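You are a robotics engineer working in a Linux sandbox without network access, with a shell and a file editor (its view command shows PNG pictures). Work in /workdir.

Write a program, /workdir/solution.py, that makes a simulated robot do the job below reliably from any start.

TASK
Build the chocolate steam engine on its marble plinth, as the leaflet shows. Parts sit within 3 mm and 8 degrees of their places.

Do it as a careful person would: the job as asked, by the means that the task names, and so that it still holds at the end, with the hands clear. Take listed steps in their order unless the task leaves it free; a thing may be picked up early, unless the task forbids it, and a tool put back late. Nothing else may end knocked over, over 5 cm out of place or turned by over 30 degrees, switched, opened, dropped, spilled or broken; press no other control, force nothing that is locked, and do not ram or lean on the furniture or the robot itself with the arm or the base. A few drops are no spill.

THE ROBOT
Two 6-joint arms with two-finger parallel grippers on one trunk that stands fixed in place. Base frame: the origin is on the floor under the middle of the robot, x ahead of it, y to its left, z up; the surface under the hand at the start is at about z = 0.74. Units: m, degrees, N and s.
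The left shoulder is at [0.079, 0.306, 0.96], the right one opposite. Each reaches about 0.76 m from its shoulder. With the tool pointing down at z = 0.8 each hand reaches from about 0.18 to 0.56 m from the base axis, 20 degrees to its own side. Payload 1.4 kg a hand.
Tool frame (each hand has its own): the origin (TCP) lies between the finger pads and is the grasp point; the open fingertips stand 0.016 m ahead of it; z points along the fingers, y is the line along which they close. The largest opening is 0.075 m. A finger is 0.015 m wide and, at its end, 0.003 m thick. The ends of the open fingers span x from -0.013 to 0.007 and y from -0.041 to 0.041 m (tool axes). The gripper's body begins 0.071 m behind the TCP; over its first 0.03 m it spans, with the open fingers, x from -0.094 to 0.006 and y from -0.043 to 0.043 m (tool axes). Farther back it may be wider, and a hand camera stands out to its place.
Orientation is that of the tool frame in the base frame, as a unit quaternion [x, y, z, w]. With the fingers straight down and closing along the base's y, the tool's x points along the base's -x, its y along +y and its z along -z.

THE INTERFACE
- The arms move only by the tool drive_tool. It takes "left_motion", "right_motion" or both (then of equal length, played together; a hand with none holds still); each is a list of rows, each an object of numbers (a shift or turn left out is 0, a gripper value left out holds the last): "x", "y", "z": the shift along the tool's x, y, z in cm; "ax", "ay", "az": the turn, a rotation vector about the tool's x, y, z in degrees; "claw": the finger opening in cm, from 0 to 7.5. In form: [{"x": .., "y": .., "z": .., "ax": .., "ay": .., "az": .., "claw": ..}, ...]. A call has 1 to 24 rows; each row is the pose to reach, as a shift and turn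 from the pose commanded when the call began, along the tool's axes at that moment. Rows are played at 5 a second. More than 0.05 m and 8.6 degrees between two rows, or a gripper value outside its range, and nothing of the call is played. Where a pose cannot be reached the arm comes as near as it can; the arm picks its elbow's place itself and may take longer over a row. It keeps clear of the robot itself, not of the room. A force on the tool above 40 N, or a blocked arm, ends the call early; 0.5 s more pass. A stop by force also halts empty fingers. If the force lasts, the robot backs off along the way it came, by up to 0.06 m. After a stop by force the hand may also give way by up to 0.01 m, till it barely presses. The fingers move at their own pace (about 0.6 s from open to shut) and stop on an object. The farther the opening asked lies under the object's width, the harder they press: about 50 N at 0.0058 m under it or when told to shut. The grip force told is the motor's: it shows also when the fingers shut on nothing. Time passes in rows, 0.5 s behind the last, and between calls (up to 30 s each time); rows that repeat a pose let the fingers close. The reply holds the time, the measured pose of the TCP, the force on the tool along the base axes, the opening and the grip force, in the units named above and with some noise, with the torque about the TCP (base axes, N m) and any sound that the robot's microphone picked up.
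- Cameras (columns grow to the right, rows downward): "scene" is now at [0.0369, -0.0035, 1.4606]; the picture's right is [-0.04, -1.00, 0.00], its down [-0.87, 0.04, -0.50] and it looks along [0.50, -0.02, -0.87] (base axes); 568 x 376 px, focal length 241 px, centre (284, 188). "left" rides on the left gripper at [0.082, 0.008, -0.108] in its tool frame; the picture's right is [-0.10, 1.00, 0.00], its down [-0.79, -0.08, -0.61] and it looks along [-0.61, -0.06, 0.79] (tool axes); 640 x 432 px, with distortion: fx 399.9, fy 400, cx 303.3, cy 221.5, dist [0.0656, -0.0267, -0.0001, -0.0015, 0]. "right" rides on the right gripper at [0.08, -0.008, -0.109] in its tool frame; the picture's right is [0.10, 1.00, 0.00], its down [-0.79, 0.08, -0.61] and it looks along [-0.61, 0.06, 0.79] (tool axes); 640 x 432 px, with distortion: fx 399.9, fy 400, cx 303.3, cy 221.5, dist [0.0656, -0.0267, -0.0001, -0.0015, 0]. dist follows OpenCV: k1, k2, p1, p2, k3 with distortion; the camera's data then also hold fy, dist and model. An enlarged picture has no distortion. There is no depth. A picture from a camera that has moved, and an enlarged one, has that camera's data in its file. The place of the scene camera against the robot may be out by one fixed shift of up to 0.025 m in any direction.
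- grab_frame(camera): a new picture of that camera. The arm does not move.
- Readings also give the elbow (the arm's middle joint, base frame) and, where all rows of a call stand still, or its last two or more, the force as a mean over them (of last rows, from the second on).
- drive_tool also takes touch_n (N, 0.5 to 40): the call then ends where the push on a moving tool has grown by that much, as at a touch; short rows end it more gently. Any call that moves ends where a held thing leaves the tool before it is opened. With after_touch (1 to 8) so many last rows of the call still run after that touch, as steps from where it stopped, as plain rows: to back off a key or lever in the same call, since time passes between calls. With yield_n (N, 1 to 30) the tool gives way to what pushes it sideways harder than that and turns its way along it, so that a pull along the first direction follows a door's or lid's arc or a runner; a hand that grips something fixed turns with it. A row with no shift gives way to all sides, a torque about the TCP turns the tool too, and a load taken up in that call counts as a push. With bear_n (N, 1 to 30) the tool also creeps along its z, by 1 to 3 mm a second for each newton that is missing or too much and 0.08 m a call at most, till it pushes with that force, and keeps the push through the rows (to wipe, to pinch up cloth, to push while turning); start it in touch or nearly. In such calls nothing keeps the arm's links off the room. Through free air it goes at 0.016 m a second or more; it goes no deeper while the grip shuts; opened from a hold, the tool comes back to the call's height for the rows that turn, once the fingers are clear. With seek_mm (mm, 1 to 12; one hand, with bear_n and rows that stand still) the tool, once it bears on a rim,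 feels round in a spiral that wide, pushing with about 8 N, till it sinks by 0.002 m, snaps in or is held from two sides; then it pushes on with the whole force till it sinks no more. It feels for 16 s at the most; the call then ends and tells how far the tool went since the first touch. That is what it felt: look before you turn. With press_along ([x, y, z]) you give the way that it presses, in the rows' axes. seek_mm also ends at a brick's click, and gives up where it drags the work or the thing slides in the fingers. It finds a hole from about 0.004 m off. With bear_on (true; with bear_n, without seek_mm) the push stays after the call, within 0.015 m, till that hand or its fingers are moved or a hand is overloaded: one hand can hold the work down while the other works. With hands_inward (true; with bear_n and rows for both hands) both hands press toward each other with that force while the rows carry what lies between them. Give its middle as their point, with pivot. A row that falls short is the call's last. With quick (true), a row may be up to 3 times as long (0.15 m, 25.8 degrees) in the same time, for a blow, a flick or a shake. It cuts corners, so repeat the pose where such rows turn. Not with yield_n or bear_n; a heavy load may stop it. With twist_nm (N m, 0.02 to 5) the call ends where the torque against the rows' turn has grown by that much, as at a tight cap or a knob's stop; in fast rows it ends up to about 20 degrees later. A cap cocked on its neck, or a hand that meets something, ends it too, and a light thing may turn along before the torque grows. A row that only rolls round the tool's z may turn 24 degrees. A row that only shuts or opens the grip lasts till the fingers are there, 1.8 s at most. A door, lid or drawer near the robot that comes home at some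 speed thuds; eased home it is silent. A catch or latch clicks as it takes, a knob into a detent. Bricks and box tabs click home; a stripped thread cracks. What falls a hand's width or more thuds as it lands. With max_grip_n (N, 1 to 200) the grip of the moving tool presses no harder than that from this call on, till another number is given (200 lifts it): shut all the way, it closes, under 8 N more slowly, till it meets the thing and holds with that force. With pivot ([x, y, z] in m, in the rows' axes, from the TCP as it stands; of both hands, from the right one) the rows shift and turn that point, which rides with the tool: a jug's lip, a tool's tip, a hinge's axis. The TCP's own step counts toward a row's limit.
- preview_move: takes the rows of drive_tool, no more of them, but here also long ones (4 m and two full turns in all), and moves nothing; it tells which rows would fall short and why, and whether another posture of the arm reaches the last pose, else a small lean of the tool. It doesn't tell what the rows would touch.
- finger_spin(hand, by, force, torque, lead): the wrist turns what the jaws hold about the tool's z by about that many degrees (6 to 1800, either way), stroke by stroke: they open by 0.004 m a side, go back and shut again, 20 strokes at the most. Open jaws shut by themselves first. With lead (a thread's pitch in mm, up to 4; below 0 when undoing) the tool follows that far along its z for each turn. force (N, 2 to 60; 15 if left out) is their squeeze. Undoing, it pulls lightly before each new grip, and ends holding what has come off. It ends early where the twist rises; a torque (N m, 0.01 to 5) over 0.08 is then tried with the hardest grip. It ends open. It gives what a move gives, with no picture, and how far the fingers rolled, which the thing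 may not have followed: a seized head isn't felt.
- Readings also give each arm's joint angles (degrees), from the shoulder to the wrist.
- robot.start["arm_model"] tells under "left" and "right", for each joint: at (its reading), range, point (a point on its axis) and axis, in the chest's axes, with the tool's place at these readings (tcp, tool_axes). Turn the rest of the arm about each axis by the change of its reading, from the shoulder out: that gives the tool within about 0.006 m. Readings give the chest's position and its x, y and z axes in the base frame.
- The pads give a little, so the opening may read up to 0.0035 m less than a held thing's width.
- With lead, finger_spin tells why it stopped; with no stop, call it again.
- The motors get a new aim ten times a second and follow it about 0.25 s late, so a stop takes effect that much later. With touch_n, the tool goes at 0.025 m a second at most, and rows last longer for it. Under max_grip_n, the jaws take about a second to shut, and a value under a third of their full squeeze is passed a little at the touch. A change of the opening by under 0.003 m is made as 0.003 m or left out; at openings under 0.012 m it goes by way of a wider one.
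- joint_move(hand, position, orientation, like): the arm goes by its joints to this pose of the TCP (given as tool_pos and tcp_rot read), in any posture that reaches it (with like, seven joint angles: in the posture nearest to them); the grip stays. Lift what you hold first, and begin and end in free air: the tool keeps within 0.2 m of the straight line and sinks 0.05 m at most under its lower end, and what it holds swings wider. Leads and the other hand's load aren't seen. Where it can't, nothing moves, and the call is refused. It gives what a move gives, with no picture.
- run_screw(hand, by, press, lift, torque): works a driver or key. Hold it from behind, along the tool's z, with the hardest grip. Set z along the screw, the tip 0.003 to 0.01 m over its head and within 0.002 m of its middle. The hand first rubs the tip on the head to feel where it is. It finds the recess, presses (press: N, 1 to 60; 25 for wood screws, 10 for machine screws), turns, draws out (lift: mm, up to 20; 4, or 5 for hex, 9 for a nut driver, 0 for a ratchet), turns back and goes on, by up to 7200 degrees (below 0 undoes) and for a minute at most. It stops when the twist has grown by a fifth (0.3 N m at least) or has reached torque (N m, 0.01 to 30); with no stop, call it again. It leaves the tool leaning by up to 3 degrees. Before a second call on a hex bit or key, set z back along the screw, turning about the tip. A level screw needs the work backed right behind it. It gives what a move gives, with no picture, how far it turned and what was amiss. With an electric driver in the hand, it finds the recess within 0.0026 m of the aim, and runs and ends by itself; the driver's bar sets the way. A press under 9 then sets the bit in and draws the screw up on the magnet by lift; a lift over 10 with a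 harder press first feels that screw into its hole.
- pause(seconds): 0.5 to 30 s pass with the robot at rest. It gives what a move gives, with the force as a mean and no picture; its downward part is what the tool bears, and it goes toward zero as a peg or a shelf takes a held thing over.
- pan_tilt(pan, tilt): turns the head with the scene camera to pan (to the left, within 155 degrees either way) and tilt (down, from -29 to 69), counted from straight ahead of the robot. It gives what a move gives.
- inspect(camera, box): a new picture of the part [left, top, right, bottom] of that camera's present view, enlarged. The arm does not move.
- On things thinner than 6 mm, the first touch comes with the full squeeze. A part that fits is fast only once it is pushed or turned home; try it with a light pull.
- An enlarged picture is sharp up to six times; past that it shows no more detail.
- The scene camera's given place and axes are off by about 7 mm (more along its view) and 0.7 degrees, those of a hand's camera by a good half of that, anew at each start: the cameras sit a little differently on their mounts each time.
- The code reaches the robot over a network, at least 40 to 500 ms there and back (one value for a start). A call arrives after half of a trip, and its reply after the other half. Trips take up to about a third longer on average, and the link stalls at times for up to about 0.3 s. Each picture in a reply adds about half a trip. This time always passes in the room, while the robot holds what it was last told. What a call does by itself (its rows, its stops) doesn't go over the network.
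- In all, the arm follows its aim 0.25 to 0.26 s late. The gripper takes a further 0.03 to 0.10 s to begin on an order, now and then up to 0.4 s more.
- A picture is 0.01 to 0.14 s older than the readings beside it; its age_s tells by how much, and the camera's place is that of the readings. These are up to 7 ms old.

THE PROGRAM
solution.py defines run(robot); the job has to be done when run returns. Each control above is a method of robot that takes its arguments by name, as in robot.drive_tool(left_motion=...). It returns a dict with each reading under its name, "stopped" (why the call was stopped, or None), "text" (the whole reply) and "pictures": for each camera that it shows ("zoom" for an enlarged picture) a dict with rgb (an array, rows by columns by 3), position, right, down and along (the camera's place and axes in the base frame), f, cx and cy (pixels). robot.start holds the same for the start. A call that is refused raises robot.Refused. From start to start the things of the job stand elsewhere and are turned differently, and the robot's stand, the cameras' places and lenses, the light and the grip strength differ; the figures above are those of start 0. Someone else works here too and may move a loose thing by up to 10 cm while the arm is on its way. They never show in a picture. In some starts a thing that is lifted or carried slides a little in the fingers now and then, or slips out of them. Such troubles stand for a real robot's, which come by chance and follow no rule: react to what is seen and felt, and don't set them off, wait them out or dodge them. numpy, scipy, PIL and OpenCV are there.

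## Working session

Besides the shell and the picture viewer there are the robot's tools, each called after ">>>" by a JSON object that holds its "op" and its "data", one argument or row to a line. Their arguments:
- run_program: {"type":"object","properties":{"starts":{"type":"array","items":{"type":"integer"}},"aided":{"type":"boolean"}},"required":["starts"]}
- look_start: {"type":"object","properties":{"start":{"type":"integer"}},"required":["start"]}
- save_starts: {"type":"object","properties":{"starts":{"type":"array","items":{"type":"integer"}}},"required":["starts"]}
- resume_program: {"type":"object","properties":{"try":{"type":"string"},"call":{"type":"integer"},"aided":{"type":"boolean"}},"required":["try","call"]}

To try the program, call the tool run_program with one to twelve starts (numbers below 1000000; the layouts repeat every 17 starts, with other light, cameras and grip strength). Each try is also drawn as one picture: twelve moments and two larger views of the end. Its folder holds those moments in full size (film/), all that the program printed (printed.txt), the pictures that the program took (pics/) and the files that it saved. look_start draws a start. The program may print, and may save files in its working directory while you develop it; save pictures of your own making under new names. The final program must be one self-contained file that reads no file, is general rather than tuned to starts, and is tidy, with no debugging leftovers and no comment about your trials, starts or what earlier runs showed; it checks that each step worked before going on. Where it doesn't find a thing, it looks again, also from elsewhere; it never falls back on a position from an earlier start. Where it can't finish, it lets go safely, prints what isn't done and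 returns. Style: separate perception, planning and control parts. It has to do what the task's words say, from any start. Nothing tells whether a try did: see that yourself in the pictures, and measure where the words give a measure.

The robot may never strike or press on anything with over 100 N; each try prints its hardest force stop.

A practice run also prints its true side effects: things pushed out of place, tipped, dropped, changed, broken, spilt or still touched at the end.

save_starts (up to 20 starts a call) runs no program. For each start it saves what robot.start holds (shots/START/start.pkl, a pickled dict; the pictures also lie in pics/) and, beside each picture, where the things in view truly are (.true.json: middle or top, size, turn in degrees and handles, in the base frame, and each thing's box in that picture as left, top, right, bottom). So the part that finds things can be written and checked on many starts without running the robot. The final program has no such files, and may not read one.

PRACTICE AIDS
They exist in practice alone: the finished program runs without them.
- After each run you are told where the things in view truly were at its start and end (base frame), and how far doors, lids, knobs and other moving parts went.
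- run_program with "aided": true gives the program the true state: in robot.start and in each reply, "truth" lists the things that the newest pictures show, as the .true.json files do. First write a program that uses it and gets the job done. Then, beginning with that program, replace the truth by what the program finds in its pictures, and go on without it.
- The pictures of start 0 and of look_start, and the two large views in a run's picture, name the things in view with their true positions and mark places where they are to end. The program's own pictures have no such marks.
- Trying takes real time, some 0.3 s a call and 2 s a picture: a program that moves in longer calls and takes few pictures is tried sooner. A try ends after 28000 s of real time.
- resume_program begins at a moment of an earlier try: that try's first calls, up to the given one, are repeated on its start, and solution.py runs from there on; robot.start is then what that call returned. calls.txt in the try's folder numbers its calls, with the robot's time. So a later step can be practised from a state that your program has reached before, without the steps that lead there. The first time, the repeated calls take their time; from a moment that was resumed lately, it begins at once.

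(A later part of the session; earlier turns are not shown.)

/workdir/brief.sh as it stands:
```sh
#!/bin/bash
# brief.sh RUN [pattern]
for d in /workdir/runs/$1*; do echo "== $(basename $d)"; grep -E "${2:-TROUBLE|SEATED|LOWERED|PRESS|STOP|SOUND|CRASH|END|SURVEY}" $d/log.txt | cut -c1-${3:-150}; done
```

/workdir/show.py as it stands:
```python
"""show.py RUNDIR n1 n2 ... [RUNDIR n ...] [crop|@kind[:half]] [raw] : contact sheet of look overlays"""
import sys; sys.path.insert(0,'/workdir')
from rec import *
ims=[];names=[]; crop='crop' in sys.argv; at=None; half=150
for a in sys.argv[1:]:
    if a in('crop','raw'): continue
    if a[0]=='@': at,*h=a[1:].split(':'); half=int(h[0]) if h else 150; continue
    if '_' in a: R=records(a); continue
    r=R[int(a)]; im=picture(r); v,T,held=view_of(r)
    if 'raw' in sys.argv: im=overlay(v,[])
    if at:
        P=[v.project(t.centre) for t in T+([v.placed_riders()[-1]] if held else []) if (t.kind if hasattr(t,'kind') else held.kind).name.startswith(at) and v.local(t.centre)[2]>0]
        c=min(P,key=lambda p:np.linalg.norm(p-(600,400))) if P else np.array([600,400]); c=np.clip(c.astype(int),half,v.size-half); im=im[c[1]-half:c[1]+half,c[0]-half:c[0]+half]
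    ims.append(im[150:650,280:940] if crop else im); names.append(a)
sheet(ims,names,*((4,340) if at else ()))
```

```bash
cd /workdir; ls; wc -l src/*.py; ./brief.sh 046 "TROUBLE|CRASH|STOP|SOUND|END|SLIDE" 130 | head -80
```

```text
L.sh
S.sh
adjust.py
brief.sh
build.py
colfit.py
dev.py
dimfit.py
dims.json
dry.sh
ed.py
exp
finger.json
grid.py
lib.py
models0.py
mont.py
old
pics
rec.py
runs
shots
show.py
sim.py
solution.py
src
start0
tmp
    89 src/10_geometry.py
    70 src/20_kinematics.py
   170 src/30_solids.py
   294 src/40_catalogue.py
   189 src/50_pictures.py
   190 src/52_fitting.py
   222 src/54_finding.py
   381 src/56_scene.py
   388 src/60_grasping.py
    99 src/62_paths.py
    72 src/64_sliding.py
   284 src/70_control.py
   625 src/80_task.py
  3073 total
== 046_start38
[  45] SLIDE plinth left cost 27.8 w16 (648,103,797) 30v yaw179
[ 364] STOP stopped in row 6 (left hand): the held thing left the tool; the commanded pose is now the measured one []
[ 364] TROUBLE the footplate has slipped out of the fingers
[ 447] STOP stopped in row 7 (left hand): the held thing left the tool; the commanded pose is now the measured one []
[ 447] SOUND heard: thud
[ 447] TROUBLE the boiler has slipped out of the fingers
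[1113] TROUBLE the left arm doesn't get where it should
[1186] TROUBLE the left arm doesn't get where it should
[1187] STOP stopped in row 4 (left hand): the force on the tool passed its limit at 40 N (the readings are from after the stop); t
[1187] TROUBLE the left arm was stopped: stopped in row 4 (left hand): the force on the tool passed its limit at 40 N (the reading
[1188] STOP stopped in row 6 (left hand): the force on the tool passed its limit at 40 N (the readings are from after the stop); t
[1188] TROUBLE the left arm was stopped: stopped in row 6 (left hand): the force on the tool passed its limit at 40 N (the reading
[1235] TROUBLE the funnel doesn't sit in its place
[1578] END open [] cpu 262
== 046_start55
[  22] TROUBLE the engine is not where it was
[  62] SLIDE plinth left cost 27.8 w16 (637,130,796) 45v yaw180
[ 675] SLIDE boiler left cost 4.9 w42+10 (600,62,844) 30v yaw-116
[ 925] TROUBLE the sand dome has moved
[1080] STOP stopped in row 3 (left hand): the force on the tool passed its limit at 40 N (the readings are from after the stop); t
[1080] TROUBLE the left arm was stopped: stopped in row 3 (left hand): the force on the tool passed its limit at 40 N (the reading
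[1090] STOP stopped in row 5 (left hand): the force on the tool changed by as much as was asked; the commanded pose now lies on th
[1090] TROUBLE the left arm was stopped: stopped in row 5 (left hand): the force on the tool changed by as much as was asked; the 
[1366] END open [] cpu 220
== 046_start57
[ 690] SLIDE truffle None
[ 814] SLIDE truffle None
[ 842] TROUBLE the fingers have not closed squarely on the roof
[ 935] END open [] cpu 152
== 046_start62
[ 913] END open [] cpu 127
== 046_start63
[ 835] END open [] cpu 101
== 046_start64
[ 638] STOP stopped in row 14 (left hand): the held thing left the tool; the commanded pose is now the measured one []
[ 638] SOUND heard: thud
[ 638] TROUBLE the steam dome has slipped out of the fingers
[1051] END open [] cpu 139
== 046_start71
[ 117] STOP stopped in row 17 (left hand): the held thing left the tool; the commanded pose is now the measured one []
[ 117] SOUND heard: thud
[ 117] TROUBLE the wheelset has slipped out of the fingers
[ 993] END open [] cpu 141
== 046_start90
[ 796] SLIDE truffle right cost 14.0 w20+5 (483,-148,851) 5v yaw147
[ 961] END open [] cpu 122
```

```bash
cd /workdir; cat L.sh; cat S.sh; cat exp/dbg.py | head -150
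```

```text
L () 
{ 
    awk -F'[][]' -v a=$2 -v b=$3 '$2+0>=a && $2+0<=b' runs/$1/log.txt | cut -c1-140 | grep -E "${4:-look|LOWER|SEAT|PLAN|CLOSE}";
    echo
}
#!/bin/bash
# S.sh OUT RUN n n ... : contact sheet
o=$1; shift; cd /workdir; rm -f tmp/a.png tmp/$o.png
python3 -c "import sys; sys.argv=['x']+'$*'.split(); exec(open('show.py').read())" && [ $o != a ] && mv tmp/a.png tmp/$o.png
# ---- development add-on: logging and overlays
import time, pickle, traceback
_T0=time.process_time(); _LOG=open('log.txt','w'); _REC=open('looks.pkl','wb'); _N=[0]; _B=[None]; _CALLS=[0]
np.set_printoptions(precision=1,suppress=True,linewidth=200)
_U=np.r_[[1e3]*3,[1/DEG]*3]
def log(*a):
    print(f'[{_CALLS[0]:4d}]',*[' '.join(str(x).split()).replace('[ ','[').replace(' ]',']') for x in a],file=_LOG,flush=True)
def dump_things(things): return [(t.kind.name,t.pose,SEATS.index(t.seat) if t.seat else None,t.spread) for t in things]
def dump_held(a): return a.held and (a.held.kind.name,a.held.pose,a.held_gap)
def dump_state(b): return dict(things=dump_things(b.scene.things),arms={s:(a.model.state.copy(),a.model.covariance.copy(),a.model.mount,a.model.last_q,a.tint,a.q,a.gap,dump_held(a)) for s,a in b.arms.items()},head=b.watcher.head.camera and b.watcher.head.camera.pose,failures=list(b.failures),active=b.active and b.active.side)
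def wrap(cls,name):
    def deco(f):
        old=getattr(cls,name); setattr(cls,name,lambda *a,**k:f(old,*a,**k))
    return deco
def record(view,**k):
    _N[0]+=1; cv2.imwrite(f'look{_N[0]:03d}.jpg',np.clip(view.raw+.5,0,255).astype(np.uint8)[...,::-1],[cv2.IMWRITE_JPEG_QUALITY,96,cv2.IMWRITE_JPEG_SAMPLING_FACTOR,cv2.IMWRITE_JPEG_SAMPLING_FACTOR_444])
    pickle.dump(dict(n=_N[0],f=view.f,centre=view.middle+.5,tint=view.table_colour[:2],prior=view.prior,camera=view.camera.pose,things=dump_things(_B[0].scene.things),**k),_REC); _REC.flush()
@wrap(View,'__init__')
def _(old,self,rgb,*a): old(self,rgb,*a); self.raw=rgb; self.prior=(self.camera.pose,self.camera.spread)
@wrap(Builder,'__init__')
def _(old,self,robot): old(self,robot); _B[0]=self
@wrap(Rig,'call')
def _(old,self,control,**k):
    _CALLS[0]+=1; r=old(self,control,**k)
    if r.get('stopped') or 'as far as' in r.get('text',''): log('STOP',r.get('stopped'),[l for l in r['text'].split('\n') if 'as far' in l])
    for l in r.get('text','').split('\n'):
        if 'sound' in l.lower() or 'heard' in l.lower(): log('SOUND',l)
    return r
@wrap(Trouble,'__init__')
def _(old,self,*a): old(self,*a); a and log('TROUBLE',*a)
_lh=locate_held; _lb=locate_body; _H=[None]
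def locate_body(*a,**k): r=_lb(*a,**k); _H[0]=(round(r[0],2),r[1]); return r
@wrap(Watcher,'look')
def _(old,self,arm,*a,**k):
    before=arm.tool; g=dump_held(arm); T=dump_things(self.scene.things); view,fit=old(self,arm,*a,**k)
    record(view,before=T,held0=g,held=dump_held(arm),gap=arm.gap,mount=arm.model.mount,side=arm.side,q=arm.q)
    d=pose_step(inv(before)@arm.tool)*_U
    s=' '.join(f'{t.kind.name[:4]}:{fit.support(t)[0]:.2f}/{fit.support(t)[1]}' for t in fit.edges if fit.support(t)[1]>25 and fit.support(t)[0]<.55) if fit else 'NO FIT'
    h=f'held {_H[0][0]:.2f}/{_H[0][1]} {pose_step(arm.held.pose@inv(g[1]))*_U}' if arm.held and g else ''
    log(f' look{_N[0]} d={np.linalg.norm(d[:3]):.1f}mm {np.linalg.norm(d[3:]):.1f}deg sup {fit.overall_support(fit.edges)[0] if fit else 0:.2f}',s,h); return view,fit
@wrap(Head,'view')
def _(old,self): v=old(self); self.last=v; return v
@wrap(Watcher,'survey')
def _(old,self,*a):
    old(self,*a); record(self.head.last); log(f'SURVEY{_N[0]} missing',[k.name for k in self.scene.missing(FIXTURES+PARTS)])
@wrap(Watcher,'measure_hand')
def _(old,self,arm): r=old(self,arm); log('mount',r,pose_step(inv(nominal_mount(arm.side))@arm.model.mount)*_U); return r
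def _F(a): return np.array(a._read("ft_force")).round()
@wrap(Arm,'settle')
def _(old,self,goal,across,up,point=PAD,*a,**k):
    n=_CALLS[0]; m0=self.miss(goal,point); r=old(self,goal,across,up,point,*a,**k); m=self.miss(goal,point)
    if _CALLS[0]>n: log(f'settle {r} n={_CALLS[0]-n} to {m[0]*1e3} {m[1]/DEG:.1f}')
    return r
@wrap(Arm,'travel')
def _(old,self,goal,*a,**k):
    old(self,goal,*a,**k); m=self.miss(self.model.tool(goal)); log(f'travel {self.side[0]} q={(goal/DEG).round().astype(int)} miss {m[0]*1e3} {m[1]/DEG:.1f}')
def tstr(T):
    ax=T[:3,2]; return f'({T[0,3]*1e3:.0f},{T[1,3]*1e3:.0f},{T[2,3]*1e3:.0f}) {np.arccos(np.clip(abs(ax[2]),0,1))/DEG:.0f}{"v" if ax[2]<0 else "^"} yaw{np.arctan2(T[1,0],T[0,0])/DEG:.0f}'
@wrap(TransferPlanner,'plan')
def _(old,self,in_hand=None):
    t0=time.process_time(); p=old(self,in_hand)
    log(f'PLAN {self.kind.name} {"in hand" if in_hand else tstr(self.thing.pose)} ->',p and f'{p.side[0]} cost {p.cost:.1f}/{p.taking_cost:.0f} w{p.grasp.width*1e3:.0f} {"seat%d"%SEATS.index(p.seat) if p.seat else "table"} {tstr(p.goal@p.grasp.tool)}'+('' if in_hand else f' from {tstr(p.taking(self.thing))}'),f'{time.process_time()-t0:.0f}s'); return p
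@wrap(Arm,'close')
def _(old,self,f): T=self.tool; old(self,f); log(f'CLOSE gap {self.gap*1e3:.1f} F {self._read("grasp_force")} moved {pose_step(inv(T)@self.tool)[:3]*1e3}')
@wrap(Arm,'line')
def _(old,self,goal,*a,**k):
    old(self,goal,*a,**k); m=self.miss(goal); log(f'line miss {m[0]*1e3} {m[1]/DEG:.1f} F={_F(self)}')
@wrap(Arm,'bear')
def _(old,self,load):
    T=self.tool; old(self,load)
    if load<0 or pose_gap(T,self.tool)[0]>1*MM: log(f'PRESS {load} went {(self.tool-T)[:3,3]*1e3} F={_F(self)}')
@wrap(Scene,'relocate_engine')
def _(old,self,v): r=old(self,v); log(f'ENGINE moved {r*1e3:.1f}'); return r
@wrap(Scene,'forget_unseen')
def _(old,self,v): T=list(self.things); old(self,v); log('FORGOT',[t.kind.name for t in T if t not in self.things])
@wrap(Watcher,'identify')
def _(old,self,arm,t):
    T=t.pose; n=_N[0]; old(self,arm,t); o,a=t.kind.misfit(t.pose,T); log(f'identified {t.kind.name} {o*1e3} {a/DEG:.1f} views {_N[0]-n}')
@wrap(Builder,'lower')
def _(old,self,arm,goal,entry):
    r=old(self,arm,goal,entry); o,a=arm.held.kind.misfit(arm.tool@arm.held.pose,goal()); log(f'LOWERED {r} {self.scene.first(PLINTH).pose[:3,:3].T@o*1e3} {a/DEG:.1f}'); return r
_js=judge_seating
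def judge_seating(view,scene,t,seat):
    r=_js(view,scene,t,seat); place=scene.seat_pose(seat)
    if r[0]<1: log('  verdict',t.kind.name,r[0],_H[0],r[1] is not None and _B[0].scene.first(PLINTH).pose[:3,:3].T@t.kind.misfit(r[1],place)[0]*1e3,r[1] is not None and round(t.kind.misfit(r[1],place)[1]/DEG))
    return r
@wrap(Builder,'straighten')
def _(old,self,t):
    P=self.scene.first(PLINTH).pose[:3,:3].T; log('STRAIGHTEN',t.kind.name,P@self.scene.drift(t)*1e3,round(self.scene.aside(t)*1e3,1)); old(self,t); log('STRAIGHTENED',t.kind.name,P@self.scene.drift(t)*1e3,round(self.scene.aside(t)*1e3,1))
@wrap(TransferPlanner,'plan_slide')
def _(old,self,*a): p=old(self,*a); log('SLIDE',self.kind.name,p and f'{p.side} cost {p.cost:.1f} w{p.grasp.width*1e3:.0f} {tstr(p.taking(self.thing))}'); return p
@wrap(Watcher,'sits')
def _(old,self,arm,t,seat,*a):
    try: return old(self,arm,t,seat,*a)
    finally: o,a=t.kind.misfit(t.pose,self.scene.seat_pose(seat)); log(f'SEATED {t.seat is not None} {t.kind.name} {self.scene.first(PLINTH).pose[:3,:3].T@o*1e3} {a/DEG:.1f}')
@wrap(Watcher,'inspect_engine')
def _(old,self,arm): log('INSPECT'); old(self,arm)
@wrap(Builder,'advance')
def _(old,self):
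    pickle.dump(dump_state(self),open(f'state{_CALLS[0]:04d}.pkl','wb')); old(self)
_bs=better_site
def better_site(scene,models):
    t0=time.process_time(); p=_bs(scene,models); P=scene.first(PLINTH).pose
    log('SITE',p and f'{p.side} cost {p.cost:.1f} w{p.grasp.width*1e3:.0f} {(p.goal-P)[:2,3]*1e3} {pose_step(inv(P)@p.goal)[5]/DEG:.0f}',f'{time.process_time()-t0:.0f}s'); return p
_ds=dragging_stroke
def dragging_stroke(model,thing,others):
    r=_ds(model,thing,others); log('STROKE',thing.kind.name,tstr(thing.pose),f'r {np.linalg.norm((thing.centre-ARM_BASE[model.side]-model.state[model.SHIFT])[:2])*1e3:.0f}',r and f'{tstr(r[0])} tip {(apply(r[0],FINGERTIP)-thing.centre)*1e3} q {model.joints(r[0])[0]/DEG} pull {r[1]*1e3}'); return r
_wd=way_down
def way_down(tool,balls,obstacles,lowest):
    r=_wd(tool,balls,obstacles,lowest)
    if r[1]>lowest+7*MM: log('NARROW',r[0]*1e3,round(r[1]*1e3),round(lowest*1e3))
    return r
@wrap(Watcher,'look_at_engine')
def _(old,self,arm,f):
    r=old(self,arm,f)
    if r[1]<100: log('  engine edges',r[1])
    return r
_run=run
def run(robot):
    try: _run(robot)
    except BaseException: traceback.print_exc(); log('CRASH',traceback.format_exc())
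    sc=_B[0].scene; log('DRIFTS',*[f'{t.kind.name[:3]} {sc.aside(t)*1e3:.1f}' for t in filter(None,map(sc.occupant,SEATS))])
    log('END open',[s.kind.name for s in SEATS if not _B[0].scene.occupant(s)],f'cpu {time.process_time()-_T0:.0f}')
def _guard(old,self,*a):
    try: return old(self,*a)
    except Trouble: raise
    except Exception: log('CRASH',traceback.format_exc()); raise
wrap(Builder,'advance')(_guard); wrap(Builder,'recover')(_guard)
@wrap(Scene,'fence')
def _(old,self,v): old(self,v); log('FENCE',[np.abs(b.corners[:,1]).min().round(2) for b in self.bounds[1:]])
@wrap(TransferPlanner,'plan_shift')
def _(old,self,*a): p=old(self,*a); log('SLIDE',self.kind.name,p and f'{p.side} cost {p.cost:.1f} w{p.grasp.width*1e3:.0f}+{p.grasp.spare*1e3:.0f} {tstr(p.taking(self.thing))}'); return p
@wrap(Arm,'open')
def _(old,self,o): T=self.tool; old(self,o); log(f'OPEN {o*1e3:.1f} gap {self.gap*1e3:.1f} moved {(self.tool-T)[:3,3]*1e3}')
@wrap(Arm,'close')
def _(old,self,f): f<5 and log(f'FROM gap {self.gap*1e3:.1f}'); old(self,f)
@wrap(Watcher,'look_into')
def _(old,self,arm,seat): r=old(self,arm,seat); log('LOOKINTO',seat.kind.name,r); return r
# ---- comparison with the truth, in aided runs only (never fed back)
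_KEY={'plinth':'plinth','wheelset':'wheelset','footplate':'footplate','boiler':'boiler','funnel':'funnel','steam dome':'steam dome','sand dome':'sand dome','cab':'chocolate cab','roof':'roof','bunker':'bunker','truffle':'truffle','lamp':'lamp'}
def _truth():
    t=_B[0].watcher.head.rig.readings.get('truth'); return (t['things'] if isinstance(t,dict) else t) or []
def _true(kind,near): 
    c=[t for t in _truth() if _KEY[kind.name] in t['name']]; return min(c,key=lambda t:np.linalg.norm(np.array(t['centre'])-near),default=None)
def true_offset(seat,believed):
    sc=_B[0].scene; car=sc.first(seat.carrier); a=_true(car.kind,car.centre)
    if not a: return ''
    off=np.array(a['centre'])-car.centre; want=apply(sc.seat_pose(seat),seat.kind.shape.centre); b=_true(seat.kind,believed+off)
    if not b: return ''
    R=sc.first(PLINTH).pose[:3,:3].T
```

```bash
cd /workdir; cat src/80_task.py
```

```text
# ======================================================================================
# The job: watching
# ======================================================================================

class Watcher:
    """Keeps the scene, and the arms' models, true to what the cameras see."""

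    def __init__(self, scene, head, arms):
        self.scene, self.head, self.arms = scene, head, arms
        self.doubts = {}

    def look(self, arm, focus, doubtful=None):
        """Locate the arm, and what it holds, from a picture; gives the view and, if it holds good, the fit."""
        view = arm.view(focus)
        self.scene.ground()
        fit = locate_camera(view, self.scene.things, doubtful)
        good = fit and fit.overall_support(fit.edges)[0] > 0.5
        if good:
            arm.model.learn(view.camera, fit.spread(view.camera))
        if fit:
            fit.undo([t for t in fit.edges if fit.support(t)[0] < 0.5 or t.kind is PLINTH] if good else fit.slots)
        self.scene.reseat()
        if arm.held:
            locate_held(view, arm.held, arm.model.mount, self.scene.things)
        if good:
            self._watch_seats(view, fit)
        return view, fit if good else None

    def _watch_seats(self, view, fit):
        """Count for each seated part how many pictures in a row have failed to show it where they should."""
        for thing in [t for t in fit.edges if t.seat and not self.scene.is_covered(t)]:
            share, count = fit.support(thing)
            if count > 2 * FEW_EDGES:
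                amiss = share < 0.5 and seems_absent(view, thing, self.scene.without(thing), share)
                self.doubts[thing] = self.doubts.get(thing, 0) + 1 if amiss else 0

    def suspect(self, pictures=2):
        """A seated part that so many of the latest pictures have cast doubt on, if there is one."""
        return next((t for t in self.scene.things if t.seat and self.doubts.get(t, 0) >= pictures), None)

    def look_at_engine(self, arm, focus):
        """Look, and make sure that the engine stands where it did; gives the view and the number of its edges."""
        view, fit = self.look(arm, focus)
        fit = fit or Fit(view, self.scene.things, self.scene.engine(), [], reaches=[1.2 * MM])
        share, count = fit.overall_support(self.scene.engine())
        if share < 0.35 and count > 2 * FEW_EDGES:
            raise SceneChanged("the engine is not where it was")
        return view, count

    def look_past(self, arm, focus):
        """Look at the engine; if the part in the hand hides it, also with that part held to either side."""
        if self.look_at_engine(arm, focus)[1] < 4 * FEW_EDGES:
            start, tools = arm.q, moved(arm.tool, np.outer(BOTH, 45 * MM * self.scene.first(PLINTH).pose[:3, 1]))
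            goals, room = arm.model.joints(tools)
            clear = clearance(tools, arm.balls(arm.gap), self.scene.obstacles, 12 * MM) > 10 * MM
            for goal in goals[(room > 0) & clear]:
                arm.travel(goal)
                self.look_at_engine(arm, focus)
            arm.travel(start)

    def visit(self, arm, target, distance, count, margin, blockers=()):
        """Bring the hand camera to that many places in turn from which it sees the target."""
        for goal in viewpoints(arm.model, self.scene.obstacles, target, distance, count, margin, blockers):
            arm.travel(goal, margin=margin - 12 * MM)
            yield

    def look_round(self, arm, thing):
        """Views of a part whose pose is in doubt: from where the hand is, and then from other sides."""
        yield self.look(arm, thing.centre, thing)[0]
        for _ in self.visit(arm, thing.centre, 0.23, 3, 45 * MM, self.scene.without(thing)):
            yield self.look(arm, thing.centre, thing)[0]

    @staticmethod
    def _rival_poses(view, earlier, thing, others):
        """The ways in which a part may lie, as things with their merits, by this view and the earlier ones."""
        near, aloft = [view.project(thing.centre)], is_aloft(thing)
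        finder = functools.partial(Finder, view, thing.kind, others, aloft=aloft)
        level = thing.corners[:, 2].min() if aloft else None
        merits = finder(level=level).candidates(near, rival=thing, most=10) or finder().candidates()
        if earlier and all(borne_out(view, guess, others) < 0.5 for guess in merits):
            merits |= finder(propped=True, level=level).candidates(near, most=10)
        for guess in merits:
            if sum(way_up_is_right(each, guess, others) for each in earlier + [view]) < 0:
                guess.pose = guess.pose @ OVERTURNED
            merits[guess] *= np.prod([borne_out(old, guess, others) for old in earlier])
        return merits

    def identify(self, arm, thing):
        """Look at a loose part with an open mind, till it is plain how it lies; it may also have been moved."""
        others, earlier, seen = self.scene.without(thing), [], False
        for view in self.look_round(arm, thing):
            merits = self._rival_poses(view, earlier, thing, others)
            earlier.append(view)
            if merits:
                best, seen = max(merits, key=merits.get), True
                thing.pose = thing.kind.nearest_twin(best.pose, thing.pose)
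                thing.spread = resting_spread(thing, 2 * MM, 3 * DEG, tilt=2 * DEG)
                plain = all(alike(guess, best) or merit < 0.8 * merits[best] for guess, merit in merits.items())
                way_up_seen = any(way_up_is_right(each, best, others) for each in earlier)
                if plain and way_up_seen and borne_out(view, best, others) > 0.55 and not is_aloft(thing):
                    return
            elif not seen and len(earlier) > 1:
                break
        if not seen:
            self.scene.things.remove(thing)
            raise SceneChanged(f"the {thing.kind.name} is not where it was")
        if is_aloft(thing):
            triangulate(earlier, thing, others)

    def examine(self, arm, thing):
        """Go and look at a loose part from nearby."""
        next(self.visit(arm, thing.centre, 0.23, 1, 45 * MM, self.scene.without(thing)), None)
        self.identify(arm, thing)

    def sits(self, arm, thing, seat, sureness=0.0):
        """Whether the pictures, and how sure it was before, speak for a part sitting there.

        If not, it is loose again, or missing.
        """
        seen, self.doubts[thing] = False, 0
        for view in self.look_round(arm, thing):
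            verdict, T = judge_seating(view, self.scene, thing, seat)
            sureness += verdict
            if T is not None:
                thing.pose, seen = T, True
            if abs(sureness) >= 1:
                break
        if sureness >= 0:
            thing.seat, thing.spread = seat, SEATED_SPREAD
            self.scene.reseat()
        else:
            thing.seat, thing.spread = None, level_spread(thing.pose, 2 * MM, 2 * MM, 3 * DEG, 3 * DEG)
            if not seen:
                self.scene.things.remove(thing)
        return sureness >= 0

    def check_seat(self, arm, thing, seat, sureness=0.0):
        if not self.sits(arm, thing, seat, sureness):
            raise SceneChanged(f"the {thing.kind.name} doesn't sit in its place")

    def inspect_engine(self, arm):
        """Look the engine over from three sides for missing parts, and closely at any that doesn't show seated."""
        target, parts = self.scene.first(PLINTH).centre + 50 * MM * Z, self.scene.engine()[1:]
        sureness = {thing: 0.0 for thing in parts if not self.scene.is_covered(thing)}
        for _ in self.visit(arm, target, 0.28, 3, 50 * MM):
            if self.scene.missing(PARTS):
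                self.scene.search_engine(self.look(arm, target)[0])
            view, _ = self.look_at_engine(arm, target)
            for thing in sureness:
                sureness[thing] += judge_seating(view, self.scene, thing, thing.seat)[0]
        for thing in [t for t in sureness if sureness[t] < 1]:
            self.check_seat(arm, thing, thing.seat, 0.5 if sureness[thing] > -0.5 else 0.0)

    def look_into(self, arm, seat):
        """Look whether a missing part is in or on that seat after all; tells whether it is."""
        thing = Thing(self.scene.seat_pose(seat), seat.kind.shape, SEATED_SPREAD, seat.kind)
        self.scene.things.append(thing)
        self.sits(arm, thing, seat, -0.15)
        return thing in self.scene.things

    def follow(self, arm, thing):
        """Refine where a part is that should not have moved; tells whether it is still there."""
        view, fit = self.look(arm, thing.centre)
        share, count = fit.support(thing) if fit and thing in fit.edges else (0, FEW_EDGES)
        if share < 0.5 and count >= FEW_EDGES:
            believed = thing.pose
            share, count = locate_body(view, thing, self.scene.things, [believed], 6 * MM)
            if share < 0.45 or count < FEW_EDGES:
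                thing.pose = believed
        return share >= 0.45 or count < FEW_EDGES

    def survey(self):
        """Bring the scene up to date with the scene camera; the arms have to be parked."""
        view = self.head.view()
        if self.scene.first(PLINTH):
            distance = self.scene.relocate_engine(view)
            for arm in self.arms:
                arm.model.shake(min(distance / 2, 4 * MM))
            self.scene.forget_unseen(view)
        else:
            self.scene.things = []
            self.scene.search(view, FIXTURES, doubt=15 * MM)
            if not self.scene.first(PLINTH):
                self.head.look_elsewhere()
                raise Trouble("the plinth is nowhere to be seen")
            self.scene.level(view)
            self.scene.fence(view)
        self.scene.search(view, FIXTURES + self.not_in_hand())

    def not_in_hand(self):
        return without_each(PARTS, [arm.held.kind for arm in self.arms if arm.held])

    def measure_hand(self, arm):
        """Find how the camera sits on the hand; tells whether it could."""
        if arm.gap < WIDEST - 2 * MM:
            arm.open(WIDEST)
        mount = measure_mount(arm.view(bare=True), arm.gap)
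        if mount is not None:
            arm.model.mount, arm.model.mount_measured = mount, True
        return arm.model.mount_measured

    def calibrate(self, arm):
        """Learn the arm's errors by looking at the plinth from several sides."""
        target = self.scene.first(PLINTH).centre
        for _ in self.visit(arm, target, 0.28, 3, 70 * MM):
            if not arm.model.mount_measured:
                self.measure_hand(arm)
            self.look_at_engine(arm, target)

    def sweep(self, arm, kind):
        """Search that arm's half of the table for a part with the hand camera."""
        for x, y in itertools.product((0.35, 0.65), ARM_BASE[arm.side][1] + np.array([-0.2, 0, 0.2])):
            target = np.array([x, y, TABLE_Z])
            for _ in self.visit(arm, target, 0.3, 1, 70 * MM):
                view = self.look(arm, target)[0]
                for propped in (False, True):
                    self.scene.search(view, [k for k in self.not_in_hand() if k is kind], propped=propped)
            if self.scene.loose(kind):
                return


# ======================================================================================
# The job: building
# ======================================================================================

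PRESS_N, MOST_ASIDE = 2.5, 2.3 * MM
SETBACKS = Trouble, ValueError, LookupError  # the latter two come from fits and plans that have nothing to go on
MOST_TROUBLES, MOST_DETOURS = 24, 8
NUDGES = np.array([(0, 0), (0, 0), (1.8, 0), (-1.8, 0), (0, 1.5), (0, -1.5)]) * MM


class Builder:
    """Builds the engine, part by part, checking each step and starting over on a part where one fails."""

    def __init__(self, robot):
        rig, self.scene = Rig(robot), Scene()
        self.arms = {side: Arm(rig, self.scene, side) for side in SIDES}
        self.watcher = Watcher(self.scene, Head(rig), list(self.arms.values()))
        self.active, self.origin = None, None
        self.models = [arm.model for arm in self.arms.values()]
        self.uncalibrated, self.sited, self.inspected = list(self.arms.values()), False, True
        self.failures, self.detours, self.straightened, self.passed_over = [], 0, [], []

    def use(self, side):
        """Park whichever arm is not that one."""
        for arm in self.arms.values():
            if arm.side != side and np.abs(arm.q - parked(arm.side)).max() > 10 * DEG:
                arm.travel(parked(arm.side))
        self.active = self.arms.get(side)
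        return self.active

    def planner(self, thing):
        seats = [seat for seat in self.scene.open_seats() if seat.kind is thing.kind]
        return TransferPlanner(self.scene, self.models, thing, seats, self.failures, self.active and self.active.side,
                               self.detours)

    @contextlib.contextmanager
    def attempt(self, arm, tool):
        """If what is done with the tool at that pose fails, later plans are to shun it."""
        try:
            yield
        except Trouble:
            self.failures.append((arm.side, tool))
            raise

    def count_detour(self, kind):
        self.detours += 1
        if self.detours > MOST_DETOURS:
            raise Trouble(f"the {kind.name} doesn't get any nearer to its place")

    # ---- sliding things

    def reach_for(self, thing, transfer):
        """Bring the open fingers round the plinth or a part that sits on it; gives the arm."""
        arm = self.use(transfer.side)
        arm.travel(arm.model.joints(drawn_back(transfer.taking(thing), HOVER))[0], transfer.grasp.opening)
        for distance in (0.6 * HOVER, 0.25 * HOVER, 0):
            self.watcher.look_at_engine(arm, transfer.taking(thing)[:3, 3])
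            goal = drawn_back(transfer.taking(thing), distance)
            arm.line(goal, 6 * MM, touch_n=GUARD_N)
            arm.settle(goal, 1.2 * MM, 2 * MM)
        return arm

    def slide_plinth(self, transfer):
        """Take the bare plinth by a pillar and slide it; everything is then measured anew."""
        plinth = self.scene.first(PLINTH)
        arm = self.reach_for(plinth, transfer)
        try:
            arm.close(PLINTH.grip_n)
            if abs(arm.gap - transfer.grasp.width) < 4 * MM:
                arm.haul(blend(plinth.pose, transfer.goal, OVERSHOOT) @ inv(plinth.pose) @ arm.tool)
        finally:
            plinth.pose = levelled(arm.tool @ inv(transfer.grasp.tool), TABLE_Z)
            arm.open(transfer.grasp.opening)
        arm.line(drawn_back(arm.tool, HOVER))
        self.use(None)
        self.scene.things.remove(plinth)
        self.uncalibrated = list(self.arms.values())
        for model in self.models:
            model.shake(3 * MM)
        self.watcher.survey()

    def crooked_part(self):
        """A seated part that the play in the engine has left too far aside, if there is one."""
< truncated lines 307-337 >
...  if not self.watcher.follow(arm, thing):
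                raise SceneChanged(f"the {thing.kind.name} has moved")
            arm.line(moved(tool, thing.centre - planned + height * Z), 6 * MM, free=height > 0, touch_n=GUARD_N)
        arm.bear(-PRESS_N)
        arm.line(moved(arm.tool, pull), 4 * MM, free=False)
        arm.rest()
        thing.pose = moved(thing.pose, pull)
        arm.line(moved(arm.tool, LIFT * Z))
        arm.open(WIDEST)
        self.watcher.examine(arm, thing)
        self.count_detour(thing.kind)

    # ---- taking a part

    def wanted(self):
        """The loose parts to take next, in order: any that lie on the engine, then those of the present step."""
        kinds, loose = [seat.kind for seat in self.scene.open_seats()], self.scene.loose()
        here = self.active.tool[:3, 3] if self.active else np.zeros(3)
        due = sorted((t for t in loose if t.kind in kinds and not is_aloft(t)),
                     key=lambda t: (kinds.index(t.kind), np.linalg.norm(t.centre - here)))
        return list(filter(is_aloft, loose)) + due

    def search(self):
        """Look for the missing parts of the present step with the hand cameras: on the table, then in their seats."""
        seats = self.scene.open_seats()
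        for kind, side in itertools.product(dict.fromkeys(seat.kind for seat in seats), SIDES):
            self.watcher.sweep(self.use(side), kind)
            if self.wanted():
                return
        for seat in seats:
            if self.watcher.look_into(self.use(nearer_side(self.scene.seat_pose(seat)[:3, 3])), seat):
                return
        raise Trouble(f"the {seats[0].kind.name} is nowhere to be seen")

    def choose(self):
        """A wanted part, and the first carry of its way to its seat, or None if it has none."""
        parts = self.wanted()
        for thing in parts:
            if transfer := self.planner(thing).plan():
                return thing, transfer
        return parts[self.detours % len(parts)], None

    def hover_over(self, thing, transfer):
        """Bring a hand over the part, planning anew till what it sees bears the plan out; gives that plan."""
        for attempt in range(5):
            arm, tool = self.use(transfer.side), transfer.taking(thing)
            arm.travel(arm.model.joints(drawn_back(tool, HOVER))[0], transfer.grasp.opening)
            if attempt == 0 or not self.watcher.follow(arm, thing):
                self.watcher.identify(arm, thing)
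            distance, angle = pose_gap(arm.tool, drawn_back(transfer.taking(thing), HOVER))
            if pose_gap(tool, transfer.taking(thing))[1] > 20 * DEG or not self.planner(thing).allows(transfer):
                transfer = self.planner(thing).plan()
                if transfer is None:
                    break
            elif distance < 12 * MM and angle < 10 * DEG:
                return transfer
        raise Trouble(f"there is no way to take the {thing.kind.name} to its place")

    def close_on(self, arm, thing, transfer):
        """Shut the fingers on the part, the more exactly placed the less they overlap it."""
        tool, leeway = transfer.taking(thing), (1.5 if transfer.grasp.risk < 0.5 else 1) * MM
        arm.settle(tool, leeway, leeway, turn=3 * DEG, tries=4)
        arm.close(thing.kind.grip_n)
        if not -4.5 * MM < arm.gap - transfer.grasp.width < 2.5 * MM:
            arm.open(transfer.grasp.opening)
            raise Trouble(f"the fingers have not closed squarely on the {thing.kind.name}")

    def take(self, thing, transfer):
        """Pick a loose part up."""
        transfer = self.hover_over(thing, transfer)
        arm = self.active
        with self.attempt(arm, transfer.taking(thing)):
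            for distance, leeway in ((0.6 * HOVER, 2 * MM), (0, 1 * MM)):
                goal = drawn_back(transfer.taking(thing), distance)
                arm.line(goal, touch_n=GUARD_N)
                arm.settle(goal, leeway, leeway)
                if not self.watcher.follow(arm, thing):
                    raise SceneChanged(f"the {thing.kind.name} has moved")
            self.close_on(arm, thing, transfer)
        self.scene.things.remove(thing)
        self.origin, grip = thing.pose, transfer.grip(thing, arm.tool)
        arm.hold(Held(grip, thing.shape, kind=thing.kind, anchor=grip, width=max(transfer.grasp.width, arm.gap + MM)))
        arm.line(moved(arm.tool, LIFT * Z))
        self.watcher.look(arm, apply(arm.tool, arm.held.centre))

    def fetch(self):
        """Pick the next part up or, if a close look shows that it lies too far out for that, drag it nearer."""
        thing, transfer = self.choose()
        if transfer is None or is_precarious(thing, transfer):
            arm = self.use(nearer_side(thing.centre))
            self.watcher.examine(arm, thing)
            planner = self.planner(thing)
            transfer = planner.plan()
            near = [seat for seat in planner.seats if pose_gap(thing.pose, self.scene.seat_pose(seat))[0] < 8 * MM]
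            if transfer is None and near and self.watcher.sits(arm, thing, near[0]):
                return
            if not is_aloft(thing) and (transfer is None or (is_precarious(thing, transfer) and self.detours < 3)):
                if stroke := dragging_stroke(arm.model, thing, self.scene.without(thing)):
                    return self.drag(arm, thing, *stroke)
            if transfer is None:
                raise Trouble(f"the {thing.kind.name} is out of reach")
        self.take(thing, transfer)

    # ---- leaving a part

    def bring_over(self, arm, goal):
        tool = goal @ inv(arm.held.pose)
        arm.travel(clear_above(arm.model, tool, arm.balls(arm.gap), self.scene.things))

    def aim(self, arm, goal, height):
        """Hold the part that far over its goal (a function, as it is refined), as nearly as the camera can tell."""
        for _ in range(4):
            tool = moved(goal(), height * Z) @ inv(arm.held.pose)
            if pose_gap(arm.tool, tool)[0] > 4 * MM:
                arm.line(tool, 6 * MM, touch_n=GUARD_N)
                if arm.miss(tool)[0][2] < -9 * MM:
                    raise Trouble(f"something is in the way of the {arm.held.kind.name}")
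            arm.settle(tool, 0.7 * MM, 1.5 * MM, arm.held.pose[:3, 3])
            self.watcher.look_at_engine(arm, goal()[:3, 3])
            offset, angle = arm.held.kind.misfit(arm.tool @ arm.held.pose, goal())
            if np.linalg.norm(offset[:2]) < 1.1 * MM and angle < 1.5 * DEG:
                return

    def come_down(self, arm, goal, height):
        """If the part's way down to that far over its goal is narrow, go it slowly and where it is widest."""
        tool = goal() @ inv(arm.held.pose)
        aside, narrow = way_down(tool, arm.balls(arm.gap), self.scene.without(self.scene.first(PLINTH)), height)
        if narrow > height + 7 * MM:
            self.aim(arm, lambda: moved(goal(), aside), min(narrow, (arm.tool - tool)[2, 3]))
            if not arm.creep(moved(goal(), aside + height * Z) @ inv(arm.held.pose), arm.held.pose[:3, 3]):
                raise Trouble(f"something is in the way of the {arm.held.kind.name}")

    def sink(self, arm, goal, height):
        """Let the part down to that far over its goal, pressing gently if it sticks; tells whether it got there."""
        tool, foot = moved(goal, height * Z) @ inv(arm.held.pose), arm.held.pose[:3, 3]
        arm.line(tool, 3 * MM, free=False, touch_n=GUARD_N)
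        if arm.miss(tool, foot)[0][2] < -2 * MM:
            arm.press(PRESS_N)
        return arm.miss(tool, foot)[0][2] > -2.3 * MM

    def lower(self, arm, goal, entry):
        """Let the part down past its guides, which begin that far over its goal; tells whether they have caught it."""
        if entry < 7 * MM or self.sink(arm, goal(), entry - 4.5 * MM):
            self.sink(arm, goal(), -0.3 * MM)
        self.watcher.look_at_engine(arm, goal()[:3, 3])
        offset, angle = arm.held.kind.misfit(arm.tool @ arm.held.pose, goal())
        across, up = 2.5 * MM if entry < 5 * MM else 4 * MM, np.clip(entry - 3 * MM, 2.5 * MM, 5 * MM)
        return np.linalg.norm(offset[:2]) < across and offset[2] < up and angle < 10 * DEG

    def release(self, arm, T):
        """Let go of the part, which is to come to rest at that pose, and draw the hand back; gives the part."""
        thing = Thing(T, arm.held.shape, level_spread(T, 1.5 * MM, 1.5 * MM, 3 * DEG, 3 * DEG), arm.held.kind)
        opening = parting_gap(arm.tool, arm.held.width, self.scene.things)
        self.scene.things.append(thing)
        arm.open(opening)
        arm.line(drawn_back(arm.tool, HOVER))
        return thing

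    def set_aside(self, arm, goal):
        """Put the part in the hand down on the table, from just over it if the fingers reach lower than it does."""
        self.bring_over(arm, goal)
        room = clearance(goal @ inv(arm.held.pose), hand_balls(arm.gap + SPARE_TO_LEAVE), self.scene.boards, 1.5 * MM)
        for height, stride in ((20 * MM, 6 * MM), (7 * MM, 6 * MM), (-room, 3 * MM)):
            self.watcher.look(arm, goal[:3, 3])
            arm.line(moved(goal, height * Z) @ inv(arm.held.pose), stride, free=height > MOST_DROP, touch_n=GUARD_N)
        self.watcher.identify(arm, self.release(arm, goal))

    def fit(self, arm, seat, goal_now):
        """Put the part in the hand into its seat, at that pose or sliding down from it."""
        relative, nudge = inv(self.scene.seat_pose(seat)) @ goal_now, np.zeros(3)
        entry = max(seat.entry * MM - relative[2, 3], 0)

        def goal():
            return moved(self.scene.best_place(seat) @ relative, nudge)

        self.bring_over(arm, goal())
        self.watcher.look_past(arm, goal()[:3, 3])
        if doubtful := self.watcher.suspect(pictures=1):
            self.watcher.check_seat(arm, doubtful, doubtful.seat)
            self.bring_over(arm, goal())
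            self.watcher.look_past(arm, goal()[:3, 3])
        self.come_down(arm, goal, entry + 4 * MM)
        sight = unit((goal()[:3, 3] - (arm.tool @ arm.model.mount)[:3, 3]) * (1, 1, 0))
        for along, across in NUDGES:
            nudge = along * sight + across * np.cross(Z, sight)
            self.aim(arm, goal, entry + 4 * MM)
            if self.lower(arm, goal, entry):
                return self.watcher.check_seat(arm, self.release(arm, moved(goal(), -relative[2, 3] * Z - nudge)), seat)
            height = (arm.tool @ arm.held.pose)[2, 3] - goal()[2, 3]
            arm.line(moved(arm.tool, max(entry + 4 * MM - height, 3 * MM) * Z), 5 * MM)
        self.failures.append((arm.side, goal() @ inv(arm.held.pose)))
        raise Trouble(f"the {seat.kind.name} doesn't go into its place")

    def carry(self, arm):
        """Take the part in the hand to its seat or, for another grasp, to a free place on the table."""
        grasp = Grasp(inv(arm.held.pose), arm.held.width)
        transfer = self.planner(arm.held).plan((arm.side, grasp))
        if transfer is None:
            self.failures += 2 * [(arm.side, self.origin @ grasp.tool)]
            self.set_aside(arm, self.origin)
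            raise Trouble("the grasp was of no use")
        if transfer.seat:
            with self.attempt(arm, transfer.goal @ grasp.tool):
                self.fit(arm, transfer.seat, transfer.goal)
            self.detours, self.passed_over = 0, []
        else:
            kind = arm.held.kind
            self.set_aside(arm, transfer.goal)
            self.count_detour(kind)

    # ---- the whole job

    def near_engine(self):
        """Whether the working hand is close enough to the parts on the engine to have upset one."""
        seated = [t for t in self.scene.things if t.seat]
        return bool(self.active) and any(np.linalg.norm(t.centre - self.active.tool[:3, 3]) < 0.1 for t in seated)

    def advance(self):
        """Do the next thing that the job needs."""
        holding = self.active and self.active.held
        if self.uncalibrated:
            self.watcher.calibrate(self.use(self.uncalibrated[0].side))
            self.uncalibrated.pop(0)
        elif not self.sited:
            self.sited = True
            if transfer := better_site(self.scene, self.models):
                self.slide_plinth(transfer)
        elif not holding and (thing := self.watcher.suspect()):
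            self.watcher.check_seat(self.use(nearer_side(thing.centre)), thing, thing.seat)
        elif not self.inspected and not holding:
            self.watcher.inspect_engine(self.use(nearer_side(self.scene.first(PLINTH).centre)))
            self.inspected = True
        elif not holding and (thing := self.crooked_part()):
            self.straighten(thing)
            self.inspected = bool(self.scene.open_seats())
        elif holding:
            self.carry(self.active)
            self.inspected = self.inspected and bool(self.scene.open_seats())
        elif self.wanted():
            self.fetch()
        elif self.scene.open_seats():
            self.search()

    def recover(self, trouble):
        """Get the hand clear after some trouble, and look the table over."""
        arm = self.active
        if arm and arm.tool[2, 3] < TABLE_Z + 0.2:
            arm.bias_doubt = 0.7
            arm.line(moved(arm.tool, 25 * MM * Z) if arm.held else drawn_back(arm.tool, 35 * MM))
        for each in self.arms.values():
            each.regain_command()
        if isinstance(trouble, SceneChanged) or not (arm and arm.held):
            self.use(None)
            self.watcher.survey()
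            self.active = arm
            self.inspected = self.inspected and not self.scene.missing(self.watcher.not_in_hand())

    def leave_off(self):
        """Set down what is still in a hand, and get both arms clear."""
        for _ in range(3):
            try:
                if self.active and self.active.held:
                    self.set_aside(self.active, self.origin)
                return self.use(None)
            except SETBACKS as trouble:
                print(f"Trouble: {trouble}.")

    def build(self):
        for arm in self.arms.values():
            with contextlib.suppress(*SETBACKS):
                self.watcher.measure_hand(arm)
        pending, troubles = SceneChanged(), 0
        while (self.scene.open_seats() or not self.inspected or self.crooked_part()) and troubles < MOST_TROUBLES:
            try:
                if pending:
                    self.recover(pending)
                    pending = None
                self.advance()
            except SETBACKS as trouble:
                print(f"Trouble: {trouble}.")
                pending, troubles = trouble, troubles + 1
                self.inspected = self.inspected and not self.near_engine()
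        self.leave_off()
        lacking = [seat.kind.name for seat in SEATS if not self.scene.occupant(seat)]
        print(f"Not in place: {', '.join(lacking)}." if lacking else "The engine is built.")


def run(robot):
    Builder(robot).build()
```

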